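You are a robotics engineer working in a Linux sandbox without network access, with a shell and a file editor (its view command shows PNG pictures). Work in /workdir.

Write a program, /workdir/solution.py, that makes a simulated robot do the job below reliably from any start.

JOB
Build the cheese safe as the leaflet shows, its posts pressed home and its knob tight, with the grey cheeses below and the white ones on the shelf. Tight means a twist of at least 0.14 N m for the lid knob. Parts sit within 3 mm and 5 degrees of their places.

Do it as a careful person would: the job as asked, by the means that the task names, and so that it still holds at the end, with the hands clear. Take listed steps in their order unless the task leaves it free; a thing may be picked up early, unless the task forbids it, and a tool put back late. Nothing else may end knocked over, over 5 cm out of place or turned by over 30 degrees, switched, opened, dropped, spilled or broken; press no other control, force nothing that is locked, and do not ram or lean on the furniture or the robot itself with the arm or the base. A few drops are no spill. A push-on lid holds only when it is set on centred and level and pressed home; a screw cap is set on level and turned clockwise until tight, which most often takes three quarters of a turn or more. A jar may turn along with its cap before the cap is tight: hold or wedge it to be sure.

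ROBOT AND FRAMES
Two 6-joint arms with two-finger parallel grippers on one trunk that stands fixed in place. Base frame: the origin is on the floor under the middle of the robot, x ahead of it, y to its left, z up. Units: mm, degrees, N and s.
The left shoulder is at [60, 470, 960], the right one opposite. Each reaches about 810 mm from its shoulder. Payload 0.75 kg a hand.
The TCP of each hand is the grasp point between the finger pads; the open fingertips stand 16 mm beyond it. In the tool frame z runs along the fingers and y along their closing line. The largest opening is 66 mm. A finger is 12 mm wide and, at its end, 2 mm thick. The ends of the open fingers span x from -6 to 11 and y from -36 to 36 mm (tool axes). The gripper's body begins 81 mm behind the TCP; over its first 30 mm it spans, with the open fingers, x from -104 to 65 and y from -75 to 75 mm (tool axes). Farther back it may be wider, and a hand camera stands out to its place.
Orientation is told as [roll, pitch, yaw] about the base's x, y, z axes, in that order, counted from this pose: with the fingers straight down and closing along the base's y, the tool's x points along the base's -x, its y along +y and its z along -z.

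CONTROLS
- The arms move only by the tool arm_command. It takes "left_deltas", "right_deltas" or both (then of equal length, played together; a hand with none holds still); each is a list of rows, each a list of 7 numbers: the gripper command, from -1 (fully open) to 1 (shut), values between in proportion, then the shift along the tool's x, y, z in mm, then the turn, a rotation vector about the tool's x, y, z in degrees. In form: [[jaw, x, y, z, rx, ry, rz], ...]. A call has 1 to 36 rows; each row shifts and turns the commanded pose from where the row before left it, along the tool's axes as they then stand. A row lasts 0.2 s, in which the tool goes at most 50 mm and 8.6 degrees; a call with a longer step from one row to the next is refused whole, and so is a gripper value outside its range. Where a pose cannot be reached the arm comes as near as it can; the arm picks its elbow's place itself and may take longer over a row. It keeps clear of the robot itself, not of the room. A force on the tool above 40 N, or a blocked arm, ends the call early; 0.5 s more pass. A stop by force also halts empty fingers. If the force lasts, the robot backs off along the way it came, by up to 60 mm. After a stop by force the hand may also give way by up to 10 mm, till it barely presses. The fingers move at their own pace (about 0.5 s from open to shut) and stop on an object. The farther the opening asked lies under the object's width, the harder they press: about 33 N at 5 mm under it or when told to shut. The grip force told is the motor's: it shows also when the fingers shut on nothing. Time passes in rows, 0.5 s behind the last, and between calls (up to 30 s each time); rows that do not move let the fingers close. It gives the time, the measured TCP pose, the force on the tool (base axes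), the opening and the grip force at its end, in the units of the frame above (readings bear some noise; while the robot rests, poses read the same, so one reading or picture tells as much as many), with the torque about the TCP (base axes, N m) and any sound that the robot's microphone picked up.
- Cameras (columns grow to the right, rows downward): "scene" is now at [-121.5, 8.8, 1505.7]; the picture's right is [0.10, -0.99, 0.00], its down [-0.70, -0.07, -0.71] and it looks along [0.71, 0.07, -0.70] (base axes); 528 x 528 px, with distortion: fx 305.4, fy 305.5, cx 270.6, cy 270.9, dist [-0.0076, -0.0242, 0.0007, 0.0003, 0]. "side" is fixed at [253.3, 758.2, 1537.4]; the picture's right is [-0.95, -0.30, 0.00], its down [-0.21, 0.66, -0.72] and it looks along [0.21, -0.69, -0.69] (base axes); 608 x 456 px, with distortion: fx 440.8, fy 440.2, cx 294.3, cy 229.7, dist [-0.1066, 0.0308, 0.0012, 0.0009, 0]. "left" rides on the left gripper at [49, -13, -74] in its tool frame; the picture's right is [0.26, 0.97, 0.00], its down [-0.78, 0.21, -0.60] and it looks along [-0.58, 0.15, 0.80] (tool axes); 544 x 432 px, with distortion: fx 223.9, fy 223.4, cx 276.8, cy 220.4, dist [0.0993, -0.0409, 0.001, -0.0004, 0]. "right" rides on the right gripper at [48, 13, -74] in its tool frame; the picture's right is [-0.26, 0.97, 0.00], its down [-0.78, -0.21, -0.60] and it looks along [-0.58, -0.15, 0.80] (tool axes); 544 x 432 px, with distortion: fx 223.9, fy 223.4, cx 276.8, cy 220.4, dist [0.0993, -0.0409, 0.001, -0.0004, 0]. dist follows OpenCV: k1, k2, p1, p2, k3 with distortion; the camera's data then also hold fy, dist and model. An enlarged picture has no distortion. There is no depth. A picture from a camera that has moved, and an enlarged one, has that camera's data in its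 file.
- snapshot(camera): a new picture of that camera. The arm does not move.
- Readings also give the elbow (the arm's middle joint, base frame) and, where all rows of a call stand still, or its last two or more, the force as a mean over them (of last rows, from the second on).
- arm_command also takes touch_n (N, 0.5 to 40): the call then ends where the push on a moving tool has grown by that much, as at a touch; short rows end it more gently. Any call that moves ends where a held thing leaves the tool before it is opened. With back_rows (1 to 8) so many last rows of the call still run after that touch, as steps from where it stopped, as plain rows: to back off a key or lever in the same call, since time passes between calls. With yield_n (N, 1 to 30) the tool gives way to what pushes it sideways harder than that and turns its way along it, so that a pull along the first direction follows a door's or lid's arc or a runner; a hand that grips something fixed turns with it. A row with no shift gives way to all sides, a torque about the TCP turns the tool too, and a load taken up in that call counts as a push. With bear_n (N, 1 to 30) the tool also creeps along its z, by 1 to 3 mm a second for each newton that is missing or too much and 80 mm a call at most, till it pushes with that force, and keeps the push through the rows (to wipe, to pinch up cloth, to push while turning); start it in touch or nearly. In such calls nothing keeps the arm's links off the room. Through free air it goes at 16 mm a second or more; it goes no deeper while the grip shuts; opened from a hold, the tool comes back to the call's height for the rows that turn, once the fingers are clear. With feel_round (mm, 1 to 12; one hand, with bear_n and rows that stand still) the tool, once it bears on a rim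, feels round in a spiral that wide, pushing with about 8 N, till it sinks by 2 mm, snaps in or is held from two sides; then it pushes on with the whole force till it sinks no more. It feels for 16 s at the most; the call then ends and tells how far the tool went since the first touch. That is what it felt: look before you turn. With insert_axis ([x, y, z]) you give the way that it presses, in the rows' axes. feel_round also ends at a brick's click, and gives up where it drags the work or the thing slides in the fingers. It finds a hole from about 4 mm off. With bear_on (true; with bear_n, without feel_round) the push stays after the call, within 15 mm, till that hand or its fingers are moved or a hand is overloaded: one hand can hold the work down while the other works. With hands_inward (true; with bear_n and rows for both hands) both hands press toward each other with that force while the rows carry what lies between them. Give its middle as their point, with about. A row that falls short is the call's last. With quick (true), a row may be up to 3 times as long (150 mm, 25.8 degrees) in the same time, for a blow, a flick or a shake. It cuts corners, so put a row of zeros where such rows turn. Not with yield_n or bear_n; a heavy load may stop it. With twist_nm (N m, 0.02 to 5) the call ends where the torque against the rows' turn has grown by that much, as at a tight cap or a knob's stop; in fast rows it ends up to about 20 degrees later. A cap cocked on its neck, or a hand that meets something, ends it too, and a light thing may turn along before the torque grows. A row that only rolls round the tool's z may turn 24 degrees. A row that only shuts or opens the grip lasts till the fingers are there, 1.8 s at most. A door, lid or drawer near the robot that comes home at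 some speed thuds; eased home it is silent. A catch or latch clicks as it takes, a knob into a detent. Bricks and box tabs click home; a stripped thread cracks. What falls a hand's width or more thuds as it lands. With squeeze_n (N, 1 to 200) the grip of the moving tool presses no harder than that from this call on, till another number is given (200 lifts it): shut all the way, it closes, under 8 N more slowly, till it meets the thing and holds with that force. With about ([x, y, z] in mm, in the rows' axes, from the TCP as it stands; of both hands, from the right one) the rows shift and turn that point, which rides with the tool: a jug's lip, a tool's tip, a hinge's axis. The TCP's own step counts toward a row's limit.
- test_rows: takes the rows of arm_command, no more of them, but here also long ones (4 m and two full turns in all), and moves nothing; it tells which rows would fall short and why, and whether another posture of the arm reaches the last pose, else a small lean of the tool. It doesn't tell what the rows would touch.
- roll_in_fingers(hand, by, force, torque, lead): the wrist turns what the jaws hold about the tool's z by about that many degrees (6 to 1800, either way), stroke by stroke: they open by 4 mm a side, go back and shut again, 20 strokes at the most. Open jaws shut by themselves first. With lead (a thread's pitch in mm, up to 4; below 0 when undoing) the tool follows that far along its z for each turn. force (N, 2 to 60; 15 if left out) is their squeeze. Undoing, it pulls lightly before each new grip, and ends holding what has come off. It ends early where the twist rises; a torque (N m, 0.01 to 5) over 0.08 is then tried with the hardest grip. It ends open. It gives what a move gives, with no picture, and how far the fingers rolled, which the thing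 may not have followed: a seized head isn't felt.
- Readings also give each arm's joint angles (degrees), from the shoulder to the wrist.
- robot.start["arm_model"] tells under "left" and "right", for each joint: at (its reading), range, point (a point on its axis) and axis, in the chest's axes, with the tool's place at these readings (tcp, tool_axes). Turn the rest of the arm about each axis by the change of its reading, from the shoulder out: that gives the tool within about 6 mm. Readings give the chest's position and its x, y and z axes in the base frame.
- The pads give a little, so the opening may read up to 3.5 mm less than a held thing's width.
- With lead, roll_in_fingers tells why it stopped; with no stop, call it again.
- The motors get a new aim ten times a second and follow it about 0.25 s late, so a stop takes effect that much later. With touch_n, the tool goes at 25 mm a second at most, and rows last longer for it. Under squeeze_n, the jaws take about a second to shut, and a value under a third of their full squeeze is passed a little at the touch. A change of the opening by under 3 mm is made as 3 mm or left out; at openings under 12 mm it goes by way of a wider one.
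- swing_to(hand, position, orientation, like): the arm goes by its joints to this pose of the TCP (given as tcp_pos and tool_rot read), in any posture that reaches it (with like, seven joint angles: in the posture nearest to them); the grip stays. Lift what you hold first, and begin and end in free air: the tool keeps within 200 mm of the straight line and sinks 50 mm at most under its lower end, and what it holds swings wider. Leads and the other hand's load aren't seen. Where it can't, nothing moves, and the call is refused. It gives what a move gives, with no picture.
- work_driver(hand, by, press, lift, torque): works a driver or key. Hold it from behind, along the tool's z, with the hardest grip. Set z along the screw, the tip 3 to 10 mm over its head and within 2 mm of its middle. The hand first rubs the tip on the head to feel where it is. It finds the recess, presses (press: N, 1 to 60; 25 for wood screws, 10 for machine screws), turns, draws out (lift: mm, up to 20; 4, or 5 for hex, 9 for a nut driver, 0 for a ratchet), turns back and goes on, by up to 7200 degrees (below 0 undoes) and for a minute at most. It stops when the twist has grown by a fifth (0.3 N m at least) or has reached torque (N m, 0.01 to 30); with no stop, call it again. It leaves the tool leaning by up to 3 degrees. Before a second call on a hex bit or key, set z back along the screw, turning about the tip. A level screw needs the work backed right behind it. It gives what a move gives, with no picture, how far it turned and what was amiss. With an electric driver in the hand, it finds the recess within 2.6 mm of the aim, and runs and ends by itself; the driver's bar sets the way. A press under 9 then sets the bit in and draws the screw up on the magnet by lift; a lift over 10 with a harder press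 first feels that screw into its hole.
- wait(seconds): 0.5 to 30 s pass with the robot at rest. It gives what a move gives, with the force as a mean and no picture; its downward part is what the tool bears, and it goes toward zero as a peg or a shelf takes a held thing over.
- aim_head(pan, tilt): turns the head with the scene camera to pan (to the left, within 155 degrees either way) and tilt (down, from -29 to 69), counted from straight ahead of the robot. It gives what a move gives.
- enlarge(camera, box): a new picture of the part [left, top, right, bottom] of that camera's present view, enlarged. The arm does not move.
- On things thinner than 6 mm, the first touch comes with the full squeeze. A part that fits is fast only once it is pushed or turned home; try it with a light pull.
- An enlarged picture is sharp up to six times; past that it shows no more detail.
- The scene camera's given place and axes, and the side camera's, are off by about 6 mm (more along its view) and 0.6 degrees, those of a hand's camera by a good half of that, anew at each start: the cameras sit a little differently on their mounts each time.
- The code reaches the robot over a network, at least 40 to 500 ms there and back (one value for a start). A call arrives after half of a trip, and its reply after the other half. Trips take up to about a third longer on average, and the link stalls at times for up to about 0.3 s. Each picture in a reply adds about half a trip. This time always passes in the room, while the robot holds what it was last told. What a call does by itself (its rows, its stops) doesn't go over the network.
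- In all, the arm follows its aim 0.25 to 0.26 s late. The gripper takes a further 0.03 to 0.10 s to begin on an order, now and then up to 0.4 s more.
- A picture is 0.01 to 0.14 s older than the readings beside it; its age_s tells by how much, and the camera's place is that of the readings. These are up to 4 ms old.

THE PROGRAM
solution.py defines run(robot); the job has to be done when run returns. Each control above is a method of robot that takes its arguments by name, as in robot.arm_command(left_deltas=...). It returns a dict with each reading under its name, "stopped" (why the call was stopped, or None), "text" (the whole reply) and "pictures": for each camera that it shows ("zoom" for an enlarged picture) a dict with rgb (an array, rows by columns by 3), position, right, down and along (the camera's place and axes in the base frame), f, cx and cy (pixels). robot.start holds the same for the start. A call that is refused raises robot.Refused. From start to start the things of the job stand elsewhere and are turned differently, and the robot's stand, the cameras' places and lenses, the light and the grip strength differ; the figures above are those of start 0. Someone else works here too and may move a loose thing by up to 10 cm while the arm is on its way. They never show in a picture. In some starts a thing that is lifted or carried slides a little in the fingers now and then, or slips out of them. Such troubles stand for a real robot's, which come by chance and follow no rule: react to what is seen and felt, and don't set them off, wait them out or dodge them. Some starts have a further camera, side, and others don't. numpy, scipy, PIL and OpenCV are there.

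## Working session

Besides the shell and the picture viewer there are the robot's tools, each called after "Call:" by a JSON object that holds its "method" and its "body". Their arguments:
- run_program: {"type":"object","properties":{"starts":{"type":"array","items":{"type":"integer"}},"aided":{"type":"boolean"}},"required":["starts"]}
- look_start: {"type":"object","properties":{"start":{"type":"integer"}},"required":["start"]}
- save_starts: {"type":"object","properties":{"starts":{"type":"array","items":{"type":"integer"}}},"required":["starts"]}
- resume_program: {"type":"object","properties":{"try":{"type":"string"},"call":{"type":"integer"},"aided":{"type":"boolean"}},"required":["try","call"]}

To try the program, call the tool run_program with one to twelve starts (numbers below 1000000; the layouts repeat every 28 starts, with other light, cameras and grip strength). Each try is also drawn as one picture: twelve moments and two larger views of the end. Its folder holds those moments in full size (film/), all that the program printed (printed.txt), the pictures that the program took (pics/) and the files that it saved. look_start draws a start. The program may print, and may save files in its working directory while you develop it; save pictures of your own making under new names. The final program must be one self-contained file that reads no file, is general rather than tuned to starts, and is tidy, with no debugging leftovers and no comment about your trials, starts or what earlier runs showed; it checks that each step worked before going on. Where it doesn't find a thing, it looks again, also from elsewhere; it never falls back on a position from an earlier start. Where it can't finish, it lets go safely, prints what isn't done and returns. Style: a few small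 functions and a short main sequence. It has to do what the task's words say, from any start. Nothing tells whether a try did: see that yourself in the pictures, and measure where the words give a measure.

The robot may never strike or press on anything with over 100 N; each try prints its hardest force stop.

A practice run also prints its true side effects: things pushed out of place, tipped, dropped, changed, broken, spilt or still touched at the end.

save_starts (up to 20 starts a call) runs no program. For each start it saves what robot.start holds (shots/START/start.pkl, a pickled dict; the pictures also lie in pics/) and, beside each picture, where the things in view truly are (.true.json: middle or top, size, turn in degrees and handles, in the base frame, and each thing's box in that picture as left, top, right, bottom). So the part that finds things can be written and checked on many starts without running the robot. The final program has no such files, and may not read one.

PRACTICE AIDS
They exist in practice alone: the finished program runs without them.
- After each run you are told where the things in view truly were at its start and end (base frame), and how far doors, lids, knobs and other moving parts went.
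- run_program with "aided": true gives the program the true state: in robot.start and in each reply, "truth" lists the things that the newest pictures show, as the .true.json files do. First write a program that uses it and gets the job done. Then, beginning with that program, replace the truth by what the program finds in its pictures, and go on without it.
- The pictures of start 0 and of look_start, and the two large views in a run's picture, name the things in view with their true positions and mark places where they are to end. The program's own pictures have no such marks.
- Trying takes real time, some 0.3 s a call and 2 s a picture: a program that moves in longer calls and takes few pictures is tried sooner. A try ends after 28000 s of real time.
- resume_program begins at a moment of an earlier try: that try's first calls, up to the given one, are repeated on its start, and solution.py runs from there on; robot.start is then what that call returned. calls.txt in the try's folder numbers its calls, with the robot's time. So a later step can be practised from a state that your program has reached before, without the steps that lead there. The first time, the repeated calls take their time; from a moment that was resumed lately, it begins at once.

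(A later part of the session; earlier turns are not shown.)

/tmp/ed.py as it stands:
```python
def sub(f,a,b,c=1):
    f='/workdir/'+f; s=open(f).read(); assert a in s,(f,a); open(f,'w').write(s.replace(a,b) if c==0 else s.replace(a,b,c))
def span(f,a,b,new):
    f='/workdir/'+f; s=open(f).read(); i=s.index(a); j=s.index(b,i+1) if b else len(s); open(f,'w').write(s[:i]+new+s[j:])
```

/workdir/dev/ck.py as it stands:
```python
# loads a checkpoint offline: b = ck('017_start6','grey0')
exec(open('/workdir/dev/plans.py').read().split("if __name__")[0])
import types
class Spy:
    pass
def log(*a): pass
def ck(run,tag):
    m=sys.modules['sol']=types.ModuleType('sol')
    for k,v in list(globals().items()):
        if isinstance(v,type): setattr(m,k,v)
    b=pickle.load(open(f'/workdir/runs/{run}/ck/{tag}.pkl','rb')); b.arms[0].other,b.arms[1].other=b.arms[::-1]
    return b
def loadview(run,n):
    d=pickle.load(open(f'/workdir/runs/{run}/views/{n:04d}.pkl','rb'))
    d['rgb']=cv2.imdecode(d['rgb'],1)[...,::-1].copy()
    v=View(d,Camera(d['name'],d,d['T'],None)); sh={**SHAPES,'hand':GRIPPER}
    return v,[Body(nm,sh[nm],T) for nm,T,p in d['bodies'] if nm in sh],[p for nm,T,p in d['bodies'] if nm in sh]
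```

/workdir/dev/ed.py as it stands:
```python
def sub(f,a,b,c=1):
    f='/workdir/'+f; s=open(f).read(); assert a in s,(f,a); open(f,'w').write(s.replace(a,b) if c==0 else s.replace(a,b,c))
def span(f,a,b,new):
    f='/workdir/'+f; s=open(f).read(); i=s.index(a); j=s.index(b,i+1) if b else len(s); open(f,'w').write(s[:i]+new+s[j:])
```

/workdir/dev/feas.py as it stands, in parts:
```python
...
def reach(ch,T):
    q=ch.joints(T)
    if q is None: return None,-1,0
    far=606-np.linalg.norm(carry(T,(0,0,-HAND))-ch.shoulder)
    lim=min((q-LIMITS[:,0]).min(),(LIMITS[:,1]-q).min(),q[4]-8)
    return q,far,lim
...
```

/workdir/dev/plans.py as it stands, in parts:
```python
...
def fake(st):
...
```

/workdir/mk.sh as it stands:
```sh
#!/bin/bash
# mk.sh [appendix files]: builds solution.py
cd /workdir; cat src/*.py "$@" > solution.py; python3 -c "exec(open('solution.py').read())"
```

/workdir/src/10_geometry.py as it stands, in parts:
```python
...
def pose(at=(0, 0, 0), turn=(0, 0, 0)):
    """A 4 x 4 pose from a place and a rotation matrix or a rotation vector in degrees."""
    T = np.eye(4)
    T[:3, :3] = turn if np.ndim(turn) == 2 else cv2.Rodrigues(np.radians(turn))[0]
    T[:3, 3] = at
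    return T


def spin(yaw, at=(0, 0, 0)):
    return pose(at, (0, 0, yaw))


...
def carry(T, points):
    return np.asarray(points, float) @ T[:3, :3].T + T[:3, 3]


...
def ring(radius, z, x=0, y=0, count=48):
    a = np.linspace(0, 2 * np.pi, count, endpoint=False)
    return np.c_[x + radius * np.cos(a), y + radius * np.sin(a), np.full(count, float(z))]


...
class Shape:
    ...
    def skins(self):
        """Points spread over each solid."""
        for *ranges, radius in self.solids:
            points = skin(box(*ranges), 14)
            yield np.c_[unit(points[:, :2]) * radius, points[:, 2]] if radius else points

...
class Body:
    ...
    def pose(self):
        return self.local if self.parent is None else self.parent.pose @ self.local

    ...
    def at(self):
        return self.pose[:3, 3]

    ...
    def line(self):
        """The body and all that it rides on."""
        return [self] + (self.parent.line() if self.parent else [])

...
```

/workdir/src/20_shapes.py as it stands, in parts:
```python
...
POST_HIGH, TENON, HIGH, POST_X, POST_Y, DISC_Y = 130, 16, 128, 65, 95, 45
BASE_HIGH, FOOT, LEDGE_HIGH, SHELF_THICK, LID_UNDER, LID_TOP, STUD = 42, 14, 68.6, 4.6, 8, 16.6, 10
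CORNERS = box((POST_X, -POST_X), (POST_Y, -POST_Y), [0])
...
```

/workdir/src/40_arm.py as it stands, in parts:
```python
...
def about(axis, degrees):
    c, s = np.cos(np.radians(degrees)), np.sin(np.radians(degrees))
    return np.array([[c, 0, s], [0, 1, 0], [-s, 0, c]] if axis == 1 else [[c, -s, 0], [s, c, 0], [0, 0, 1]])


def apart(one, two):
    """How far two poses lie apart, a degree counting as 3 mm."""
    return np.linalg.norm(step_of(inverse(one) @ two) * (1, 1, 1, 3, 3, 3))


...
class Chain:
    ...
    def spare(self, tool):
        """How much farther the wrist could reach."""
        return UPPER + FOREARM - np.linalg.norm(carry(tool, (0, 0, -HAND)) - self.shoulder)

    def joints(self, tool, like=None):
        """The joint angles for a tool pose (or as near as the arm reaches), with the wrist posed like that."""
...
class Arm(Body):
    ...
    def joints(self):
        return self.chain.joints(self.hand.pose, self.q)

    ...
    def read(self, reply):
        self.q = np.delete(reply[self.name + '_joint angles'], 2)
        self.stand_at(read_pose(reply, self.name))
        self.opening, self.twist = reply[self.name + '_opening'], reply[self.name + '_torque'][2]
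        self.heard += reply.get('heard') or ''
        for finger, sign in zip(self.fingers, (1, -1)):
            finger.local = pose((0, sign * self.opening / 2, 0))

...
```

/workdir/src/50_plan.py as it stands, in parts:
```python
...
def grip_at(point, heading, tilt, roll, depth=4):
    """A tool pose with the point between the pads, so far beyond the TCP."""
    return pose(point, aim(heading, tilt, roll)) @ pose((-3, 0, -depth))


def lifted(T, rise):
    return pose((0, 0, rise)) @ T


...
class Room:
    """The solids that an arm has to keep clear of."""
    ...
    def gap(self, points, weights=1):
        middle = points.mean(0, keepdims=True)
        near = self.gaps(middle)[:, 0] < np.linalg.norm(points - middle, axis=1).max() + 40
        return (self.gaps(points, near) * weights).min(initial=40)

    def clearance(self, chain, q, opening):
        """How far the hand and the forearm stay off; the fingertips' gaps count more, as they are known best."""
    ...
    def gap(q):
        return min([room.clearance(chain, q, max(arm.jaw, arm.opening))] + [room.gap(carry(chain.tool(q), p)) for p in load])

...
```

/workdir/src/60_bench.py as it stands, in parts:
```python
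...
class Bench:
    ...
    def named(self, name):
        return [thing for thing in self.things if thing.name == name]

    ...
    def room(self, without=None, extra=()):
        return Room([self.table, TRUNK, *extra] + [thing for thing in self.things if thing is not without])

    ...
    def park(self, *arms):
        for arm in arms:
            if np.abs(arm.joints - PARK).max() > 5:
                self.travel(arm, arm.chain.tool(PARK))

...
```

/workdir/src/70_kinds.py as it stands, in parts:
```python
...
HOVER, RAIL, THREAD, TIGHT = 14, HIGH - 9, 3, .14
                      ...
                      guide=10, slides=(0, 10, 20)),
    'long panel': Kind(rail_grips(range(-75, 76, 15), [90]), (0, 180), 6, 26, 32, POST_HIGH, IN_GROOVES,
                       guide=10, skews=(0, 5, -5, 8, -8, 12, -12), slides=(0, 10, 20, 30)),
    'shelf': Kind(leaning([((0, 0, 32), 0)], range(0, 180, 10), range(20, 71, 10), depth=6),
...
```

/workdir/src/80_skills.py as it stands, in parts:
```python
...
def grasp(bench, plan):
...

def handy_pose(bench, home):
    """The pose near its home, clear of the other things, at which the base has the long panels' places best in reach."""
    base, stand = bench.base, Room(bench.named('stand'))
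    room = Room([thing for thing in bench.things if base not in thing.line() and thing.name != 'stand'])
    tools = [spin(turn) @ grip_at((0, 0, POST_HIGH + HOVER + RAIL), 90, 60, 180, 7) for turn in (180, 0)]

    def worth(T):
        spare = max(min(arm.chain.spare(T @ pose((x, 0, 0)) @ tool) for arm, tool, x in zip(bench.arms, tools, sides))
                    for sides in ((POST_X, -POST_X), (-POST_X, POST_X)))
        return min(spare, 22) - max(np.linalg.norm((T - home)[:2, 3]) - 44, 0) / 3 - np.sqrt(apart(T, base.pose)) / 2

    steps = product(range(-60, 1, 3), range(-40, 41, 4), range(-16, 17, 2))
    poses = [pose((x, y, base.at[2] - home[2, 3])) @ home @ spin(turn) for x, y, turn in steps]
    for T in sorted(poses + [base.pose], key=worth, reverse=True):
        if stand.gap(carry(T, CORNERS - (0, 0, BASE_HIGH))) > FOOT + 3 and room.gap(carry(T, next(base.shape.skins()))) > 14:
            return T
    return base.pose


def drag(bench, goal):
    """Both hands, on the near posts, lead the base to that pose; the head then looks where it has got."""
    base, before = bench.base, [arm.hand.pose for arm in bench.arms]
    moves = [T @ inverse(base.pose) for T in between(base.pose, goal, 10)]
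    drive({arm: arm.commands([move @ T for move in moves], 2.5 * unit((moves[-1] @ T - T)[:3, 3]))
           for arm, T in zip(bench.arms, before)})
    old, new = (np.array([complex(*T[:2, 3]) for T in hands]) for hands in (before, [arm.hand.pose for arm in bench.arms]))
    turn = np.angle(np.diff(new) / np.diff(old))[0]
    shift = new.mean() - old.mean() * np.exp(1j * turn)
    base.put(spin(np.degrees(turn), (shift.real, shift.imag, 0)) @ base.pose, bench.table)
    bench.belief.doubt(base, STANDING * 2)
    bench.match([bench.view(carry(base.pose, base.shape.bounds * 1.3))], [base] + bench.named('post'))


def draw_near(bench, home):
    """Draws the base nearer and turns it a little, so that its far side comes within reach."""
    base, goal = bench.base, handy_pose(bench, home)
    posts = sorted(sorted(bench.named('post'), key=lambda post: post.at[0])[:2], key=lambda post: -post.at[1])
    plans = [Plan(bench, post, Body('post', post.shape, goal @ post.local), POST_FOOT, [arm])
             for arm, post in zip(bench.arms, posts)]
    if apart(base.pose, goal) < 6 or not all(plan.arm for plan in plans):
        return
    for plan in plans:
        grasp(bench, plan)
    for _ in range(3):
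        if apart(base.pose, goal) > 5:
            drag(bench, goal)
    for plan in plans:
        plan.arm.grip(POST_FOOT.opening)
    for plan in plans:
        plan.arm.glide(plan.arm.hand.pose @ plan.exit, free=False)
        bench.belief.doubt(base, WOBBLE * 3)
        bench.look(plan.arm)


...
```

View /tmp/m.png

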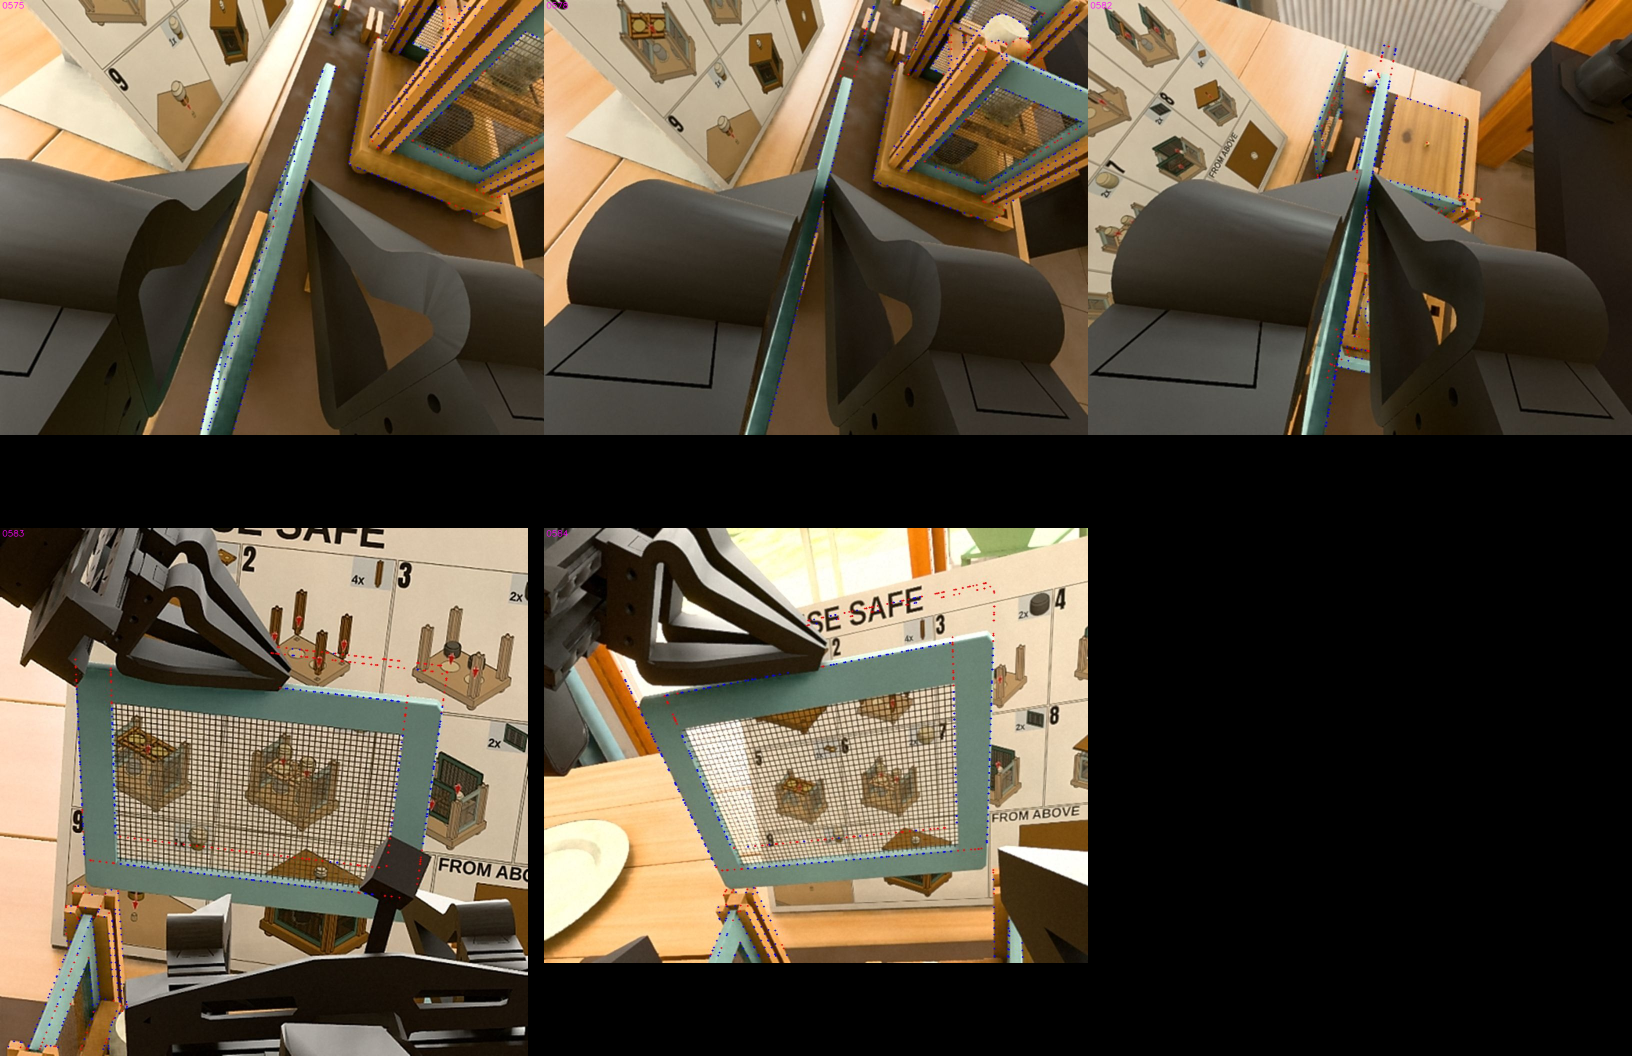

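```bash
cd /workdir; cat > /tmp/k.py <<'E'
exec(open('/workdir/dev/ck.py').read())
for st,k in ((1,1),(0,1),(2,1),(2,0),(22,0)):
    b=fake(st); b.things=[t for t in b.things if t.name in ('long panel','rack','lid','knob','base')]
    arm=b.arms[k]; p=sorted(b.named('long panel'),key=lambda p:-p.at[1])[k]; room=b.room()
    print(st,arm.name,p.at)
    for y,t in ((0,50),(0,55),(0,60),(15,60),(15,65),(15,70),(30,60),(30,70),(45,60)):
        out=[]
        for sk in (3,5,8,10,12,14,16,18,20):
            g=spin(180*(1-k))@grip_at((0,y*-1,RAIL),90,t,180,7)
            c=[]
            for s in (sk,-sk):
                T=p.pose@pose(g[:3,3],about(2,s)@g[:3,:3]); c.append((arm.chain.spare(lifted(T,32)),T))
            sp,T=max(c,key=lambda c:c[0])
            out.append('%d:%.0f/%.0f/%.0f'%(sk,sp,*[room.clearance(arm.chain,arm.chain.joints(T),o) for o in (26,40)]) if sp>3 else '')
        print('  ',y,t,' '.join(out))
E
python3 /tmp/k.py
```

```text
1 right [ 665. -120.  784.]
   0 50        18:5/2/7 20:9/1/6
   0 55      14:4/2/7 16:9/0/5 18:14/0/3 20:18/0/2
   0 60     12:6/2/8 14:11/0/6 16:16/0/3 18:21/0/2 20:26/0/0
   15 60    10:5/5/12 12:10/3/10 14:16/0/7 16:21/0/5 18:26/0/3 20:31/0/1
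   15 65   8:4/7/14 10:10/5/12 12:16/3/10 14:21/0/7 16:27/0/5 18:32/0/3 20:37/0/1
   15 70   8:8/7/14 10:14/5/12 12:20/3/10 14:26/0/7 16:32/0/5 18:37/0/3 20:43/0/1
   30 60   8:3/9/16 10:9/7/14 12:14/5/12 14:20/3/10 16:25/2/9 18:30/1/7 20:35/0/6
   30 70   8:12/9/16 10:18/7/14 12:24/5/12 14:30/4/10 16:35/2/9 18:41/0/7 20:47/0/6
   45 60   8:7/12/19 10:12/11/18 12:18/9/17 14:23/8/16 16:28/7/15 18:34/5/14 20:39/4/12
0 right [ 665. -170.  784.]
   0 50     12:6/6/12 14:10/4/10 16:15/3/9 18:19/2/7 20:24/1/6
   0 55    10:8/5/12 12:13/3/10 14:18/2/7 16:23/0/5 18:28/0/3 20:32/0/2
   0 60   8:8/6/8 10:13/4/9 12:19/2/8 14:24/0/6 16:29/0/3 18:35/0/2 20:40/0/0
   15 60   8:11/7/14 10:16/5/12 12:22/3/10 14:27/0/7 16:33/0/5 18:38/0/3 20:43/0/1
   15 65  5:6/10/17 8:15/7/14 10:21/5/12 12:27/3/10 14:32/0/7 16:38/0/5 18:44/0/3 20:49/0/1
   15 70  5:9/10/16 8:18/7/14 10:24/5/12 12:31/3/10 14:37/0/7 16:43/0/5 18:48/0/3 20:54/0/1
   30 60  5:4/11/18 8:13/9/16 10:19/7/14 12:24/5/12 14:30/3/10 16:35/2/9 18:41/1/7 20:46/0/6
   30 70 3:4/13/20 5:11/11/18 8:20/9/16 10:27/7/14 12:33/5/12 14:39/4/10 16:45/2/9 18:51/0/7 20:57/0/6
   45 60  5:6/14/21 8:15/12/19 10:21/11/18 12:27/9/17 14:32/8/16 16:38/7/15 18:43/5/14 20:48/4/12
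2 right [ 665. -220.  784.]
   0 50   8:6/9/16 10:11/8/14 12:16/6/12 14:21/4/10 16:25/3/9 18:30/2/7 20:35/1/6
   0 55   8:11/7/14 10:16/5/12 12:22/3/10 14:27/2/7 16:32/0/5 18:37/0/3 20:42/0/2
   0 60  5:7/8/8 8:16/6/8 10:21/4/9 12:27/2/8 14:33/0/6 16:38/0/3 18:44/0/2 20:49/0/0
   15 60  5:9/10/17 8:17/7/14 10:23/5/12 12:29/3/10 14:35/0/7 16:40/0/5 18:46/0/3 20:51/0/1
   15 65 3:6/13/17 5:12/10/17 8:21/7/14 10:27/5/12 12:33/3/10 14:39/0/7 16:45/0/5 18:51/0/3 20:57/0/1
   15 70 3:8/13/16 5:14/10/16 8:24/7/14 10:30/5/12 12:37/3/10 14:43/0/7 16:49/0/5 18:55/0/3 20:61/0/1
   30 60 3:4/13/20 5:10/11/18 8:19/9/16 10:24/7/14 12:30/5/12 14:36/3/10 16:42/2/9 18:47/1/7 20:53/0/6
   30 70 3:9/13/20 5:15/11/18 8:25/9/16 10:31/7/14 12:38/5/12 14:44/4/10 16:50/2/9 18:56/0/7 20:62/0/6
   45 60 3:5/15/22 5:11/14/21 8:19/12/19 10:25/11/18 12:31/9/17 14:37/8/16 16:43/7/15 18:48/5/14 20:54/4/12
2 left [665. 280. 784.]
   0 50  5:4/12/19 8:12/9/16 10:17/8/14 12:22/6/12 14:27/4/10 16:32/3/9 18:37/2/7 20:42/1/6
   0 55  5:8/11/16 8:16/7/14 10:22/5/12 12:27/3/10 14:33/2/7 16:38/0/5 18:43/0/3 20:49/0/2
   0 60 3:5/8/8 5:11/8/8 8:20/6/8 10:26/4/9 12:32/2/8 14:37/0/6 16:43/0/3 18:49/0/2 20:54/0/0
   15 60 3:5/13/20 5:11/10/17 8:20/7/14 10:26/5/12 12:32/3/10 14:38/0/7 16:43/0/5 18:49/0/3 20:55/0/1
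   15 65 3:7/13/17 5:14/10/17 8:23/7/14 10:29/5/12 12:35/3/10 14:41/0/7 16:48/0/5 18:54/0/3 20:60/0/1
   15 70 3:9/13/16 5:15/10/16 8:25/7/14 10:32/5/12 12:38/3/10 14:44/0/7 16:51/0/5 18:57/0/3 20:63/0/1
   30 60 3:5/13/20 5:11/11/18 8:20/9/16 10:26/7/14 12:32/5/12 14:37/3/10 16:43/2/9 18:49/1/7 20:55/0/6
   30 70 3:8/13/20 5:15/11/18 8:24/9/16 10:31/7/14 12:37/5/12 14:44/4/10 16:50/2/9 18:57/0/7 20:63/0/6
   45 60 3:4/15/22 5:10/14/21 8:19/12/19 10:25/11/18 12:31/9/17 14:37/8/16 16:43/7/15 18:49/5/14 20:54/4/12
22 left [665. 180. 784.]
   0 50    10:3/8/14 12:8/6/12 14:13/4/10 16:17/3/9 18:22/2/7 20:26/1/6
   0 55   8:4/7/14 10:10/5/12 12:15/3/10 14:20/2/7 16:25/0/5 18:30/0/3 20:35/0/2
   0 60   8:10/6/8 10:15/4/9 12:21/2/8 14:26/0/6 16:32/0/3 18:37/0/2 20:42/0/0
   15 60  5:4/10/17 8:12/7/14 10:18/5/12 12:23/3/10 14:29/0/7 16:34/0/5 18:40/0/3 20:45/0/1
   15 65  5:7/10/17 8:16/7/14 10:22/5/12 12:28/3/10 14:34/0/7 16:40/0/5 18:45/0/3 20:51/0/1
   15 70 3:4/13/16 5:10/10/16 8:20/7/14 10:26/5/12 12:32/3/10 14:38/0/7 16:44/0/5 18:50/0/3 20:56/0/1
   30 60  5:6/11/18 8:14/9/16 10:20/7/14 12:26/5/12 14:31/3/10 16:37/2/9 18:42/1/7 20:48/0/6
   30 70 3:6/13/20 5:12/11/18 8:22/9/16 10:28/7/14 12:34/5/12 14:40/4/10 16:46/2/9 18:52/0/7 20:58/0/6
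   45 60  5:8/14/21 8:16/12/19 10:22/11/18 12:28/9/17 14:33/8/16 16:39/7/15 18:44/5/14 20:50/4/12
```

```bash
cd /workdir; python3 - <<'E'
exec(open('/workdir/dev/ed.py').read())
f='src/80_skills.py'
span(f,'def handy_pose(bench, home):','def drag','''def handy_pose(bench, home):
    """The pose near its home, clear of the other things, at which the base has the long panels' places best in reach."""
    base, stand = bench.base, Room(bench.named('stand'))
    room = Room([thing for thing in bench.things if base not in thing.line() and thing.name != 'stand'])
    tools = [spin(turn) @ grip_at((0, 0, POST_HIGH + HOVER + RAIL), 90, 60, 180, 7) for turn in (180, 0)]

    def worth(T):
        spare = max(min(arm.chain.spare(T @ pose((x, 0, 0)) @ tool) for arm, tool, x in zip(bench.arms, tools, sides))
                    for sides in ((POST_X, -POST_X), (-POST_X, POST_X)))
        return min(spare, 22) - np.sqrt(apart(T, base.pose))

    def clear(T):
        feet, body = CORNERS - (0, 0, BASE_HIGH), next(base.shape.skins())
        return stand.gap(carry(T, feet)) > FOOT + 3 and room.gap(carry(T, body)) > 14

    shifts = [shift for radius in (30, 35, 39, 43) for shift in ring(radius, base.at[2] - home[2, 3]) if shift[0] < 0]
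    poses = [pose(shift) @ home @ spin(turn) for shift, turn in product(shifts, range(-16, 17, 2))]
    return next(T for T in sorted(poses + [base.pose], key=worth, reverse=True) if apart(T, base.pose) < 1 or clear(T))


''')
sub(f,'''    for plan in plans:
        grasp(bench, plan)
    for _ in range(3):''','''    bench.park(*[arm for arm in bench.arms if arm is bench.watcher])
    for plan in plans:
        grasp(bench, plan)
    for _ in range(3):''')
sub(f,'apart(base.pose, goal) < 6 or','apart(base.pose, goal) < 10 or')
f='src/70_kinds.py'
sub(f,'(0, 180), 6, 26, 32, POST_HIGH','(0, 180), 6, 38, 32, POST_HIGH')
sub(f,'skews=(0, 5, -5, 8, -8, 12, -12)','skews=(0, 5, -5, 8, -8, 10, -10, 12, -12, 14, -14)')
E
./mk.sh; python3 dev/sim.py 5,18,1 2 0 1 6 3 > /tmp/a.txt 2>&1 & python3 dev/sim.py 5,18,1 4 22 18 16 19 > /tmp/b.txt 2>&1; wait; cat /tmp/a.txt /tmp/b.txt
```

```text
2 y0 40 [ 0. -1. -0.] | 5 [-38,10,12] l/2 r/2 | 6 l/2 | 7 l/5 | 8 lg6/2 | 9 rg-7/3 | 10 l/1 | 11 l/2 | 12 l/4 | 13 [-41,10,12] | 14 lg22/8 | 15 rg-7/8 | 16 r/3 | 17 r/1 | 18 19s
0 y0 80 [ 0. -0.  0.] | 5 [-35,0,6] l/2 r/2 | 6 l/1 | 7 l/7 | 8 lg6/1 | 9 rg-7/4 | 10 l/1 | 11 l/2 | 12 l/3 | 13 [-43,0,6] | 14 lg8/9 | 15 rg-23/10 | 16 r/4 | 17 r/3 | 18 19s
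1 y0 103 [0. 1. 0.] | 5 [-34,-26,0] l/2 r/3 | 6 l/1 | 7 l/4 | 8 lg6/1 | 9 rg-28/6 | 10 l/1 | 11 l/2 | 12 l/3 | 13 [-37,-28,0] | 14 lg23/11 | 15 rg-38/12 | 16 r/6 spare=9 | 17 r/4 | 18 20s
6 y0 -41 [ 1.  2. -1.] | 5 [-37,-21,-12] l/2 r/2 | 6 l/5 | 7 l>/1 r/2 | 8 lg7/3 | 9 rg-6/2 | 10 l/2 | 11 l/4 | 12 l>/1 r/3 | 13 [-41,-23,-12] | 14 rg-8/8 | 15 lg7/8 | 16 r/3 | 17 r/1 | 18 28s
3 y0 31 [ 2. -3.  0.] | 5 [-35,5,14] l/2 r/2 | 6 l/2 | 7 l/9 | 8 lg7/2 | 9 rg-7/3 | 10 l/1 | 11 l/2 | 12 l/5 spare=9 load=3 | 13 [-37,4,15] | 14 lg8/8 spare=9 | 15 rg-8/9 | 16 r/3 | 17 r/1 | 18 22s
4 y0 40 [-1. -0.  1.] | 5 [-38,10,8] l/2 r/2 | 6 l/2 | 7 l>/2 l/5 | 8 lg6/2 | 9 rg-7/3 | 10 l/1 | 11 l/2 | 12 l/5 | 13 [-40,16,10] | 14 lg23/9 | 15 rg-7/7 | 16 r/3 | 17 r/1 | 18 23s
22 y0 -65 [-1. -1. -1.] | 5 [-43,6,-8] l/2 r/2 | 6 l/5 | 7 l>/1 r/2 | 8 lg7/3 | 9 rg-6/1 | 10 l/3 | 11 l>/1 r/3 | 12 l>/1 r/3 | 13 [-46,6,-8] | 14 rg-7/7 | 15 lg8/9 | 16 r/2 | 17 r/1 | 18 31s
18 y0 111 [-0. -1.  0.] | 5 [-40,-16,-2] l/2 r/3 | 6 l/1 | 7 l/3 | 8 lg6/1 | 9 rg-45/8 | 10 l/1 | 11 l/2 | 12 l/2 | 13 [-43,-18,-3] | 14 lg23/11 | 15 rg-38/12 | 16 r/7 spare=7 | 17 r/4 | 18 22s
16 y0 -33 [-1.  1.  1.] | 5 [-32,-13,-14] l/3 r/2 | 6 l/5 | 7 l>/1 r/2 | 8 lg7/3 | 9 rg-7/2 | 10 l/2 | 11 l/4 | 12 l>/1 r/3 | 13 [-36,-14,-14] | 14 rg-22/8 | 15 lg8/8 | 16 r/3 | 17 r/1 | 18 28s
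19 y0 113 [-0.  1.  0.] | 5 [-40,-16,-2] l/2 r/3 | 6 l/1 | 7 l/2 | 8 lg6/1 | 9 rg-45/9 | 10 l/1 | 11 l/2 | 12 l/2 | 13 [-44,-18,-3] | 14 lg23/11 | 15 rg-38/12 | 16 l/6 | 17 r/4 | 18 21s
```

```bash
cd /workdir; ls; wc -l src/*
```

```text
dev
mk.sh
mont.py
old
pano
pics
runs
shots
solution.py
src
start0
   18 src/00_head.py
  200 src/10_geometry.py
   89 src/20_shapes.py
  260 src/30_vision.py
  216 src/40_arm.py
  105 src/50_plan.py
  162 src/60_bench.py
  175 src/65_survey.py
  141 src/70_kinds.py
  354 src/80_skills.py
   56 src/90_main.py
 1776 total
```

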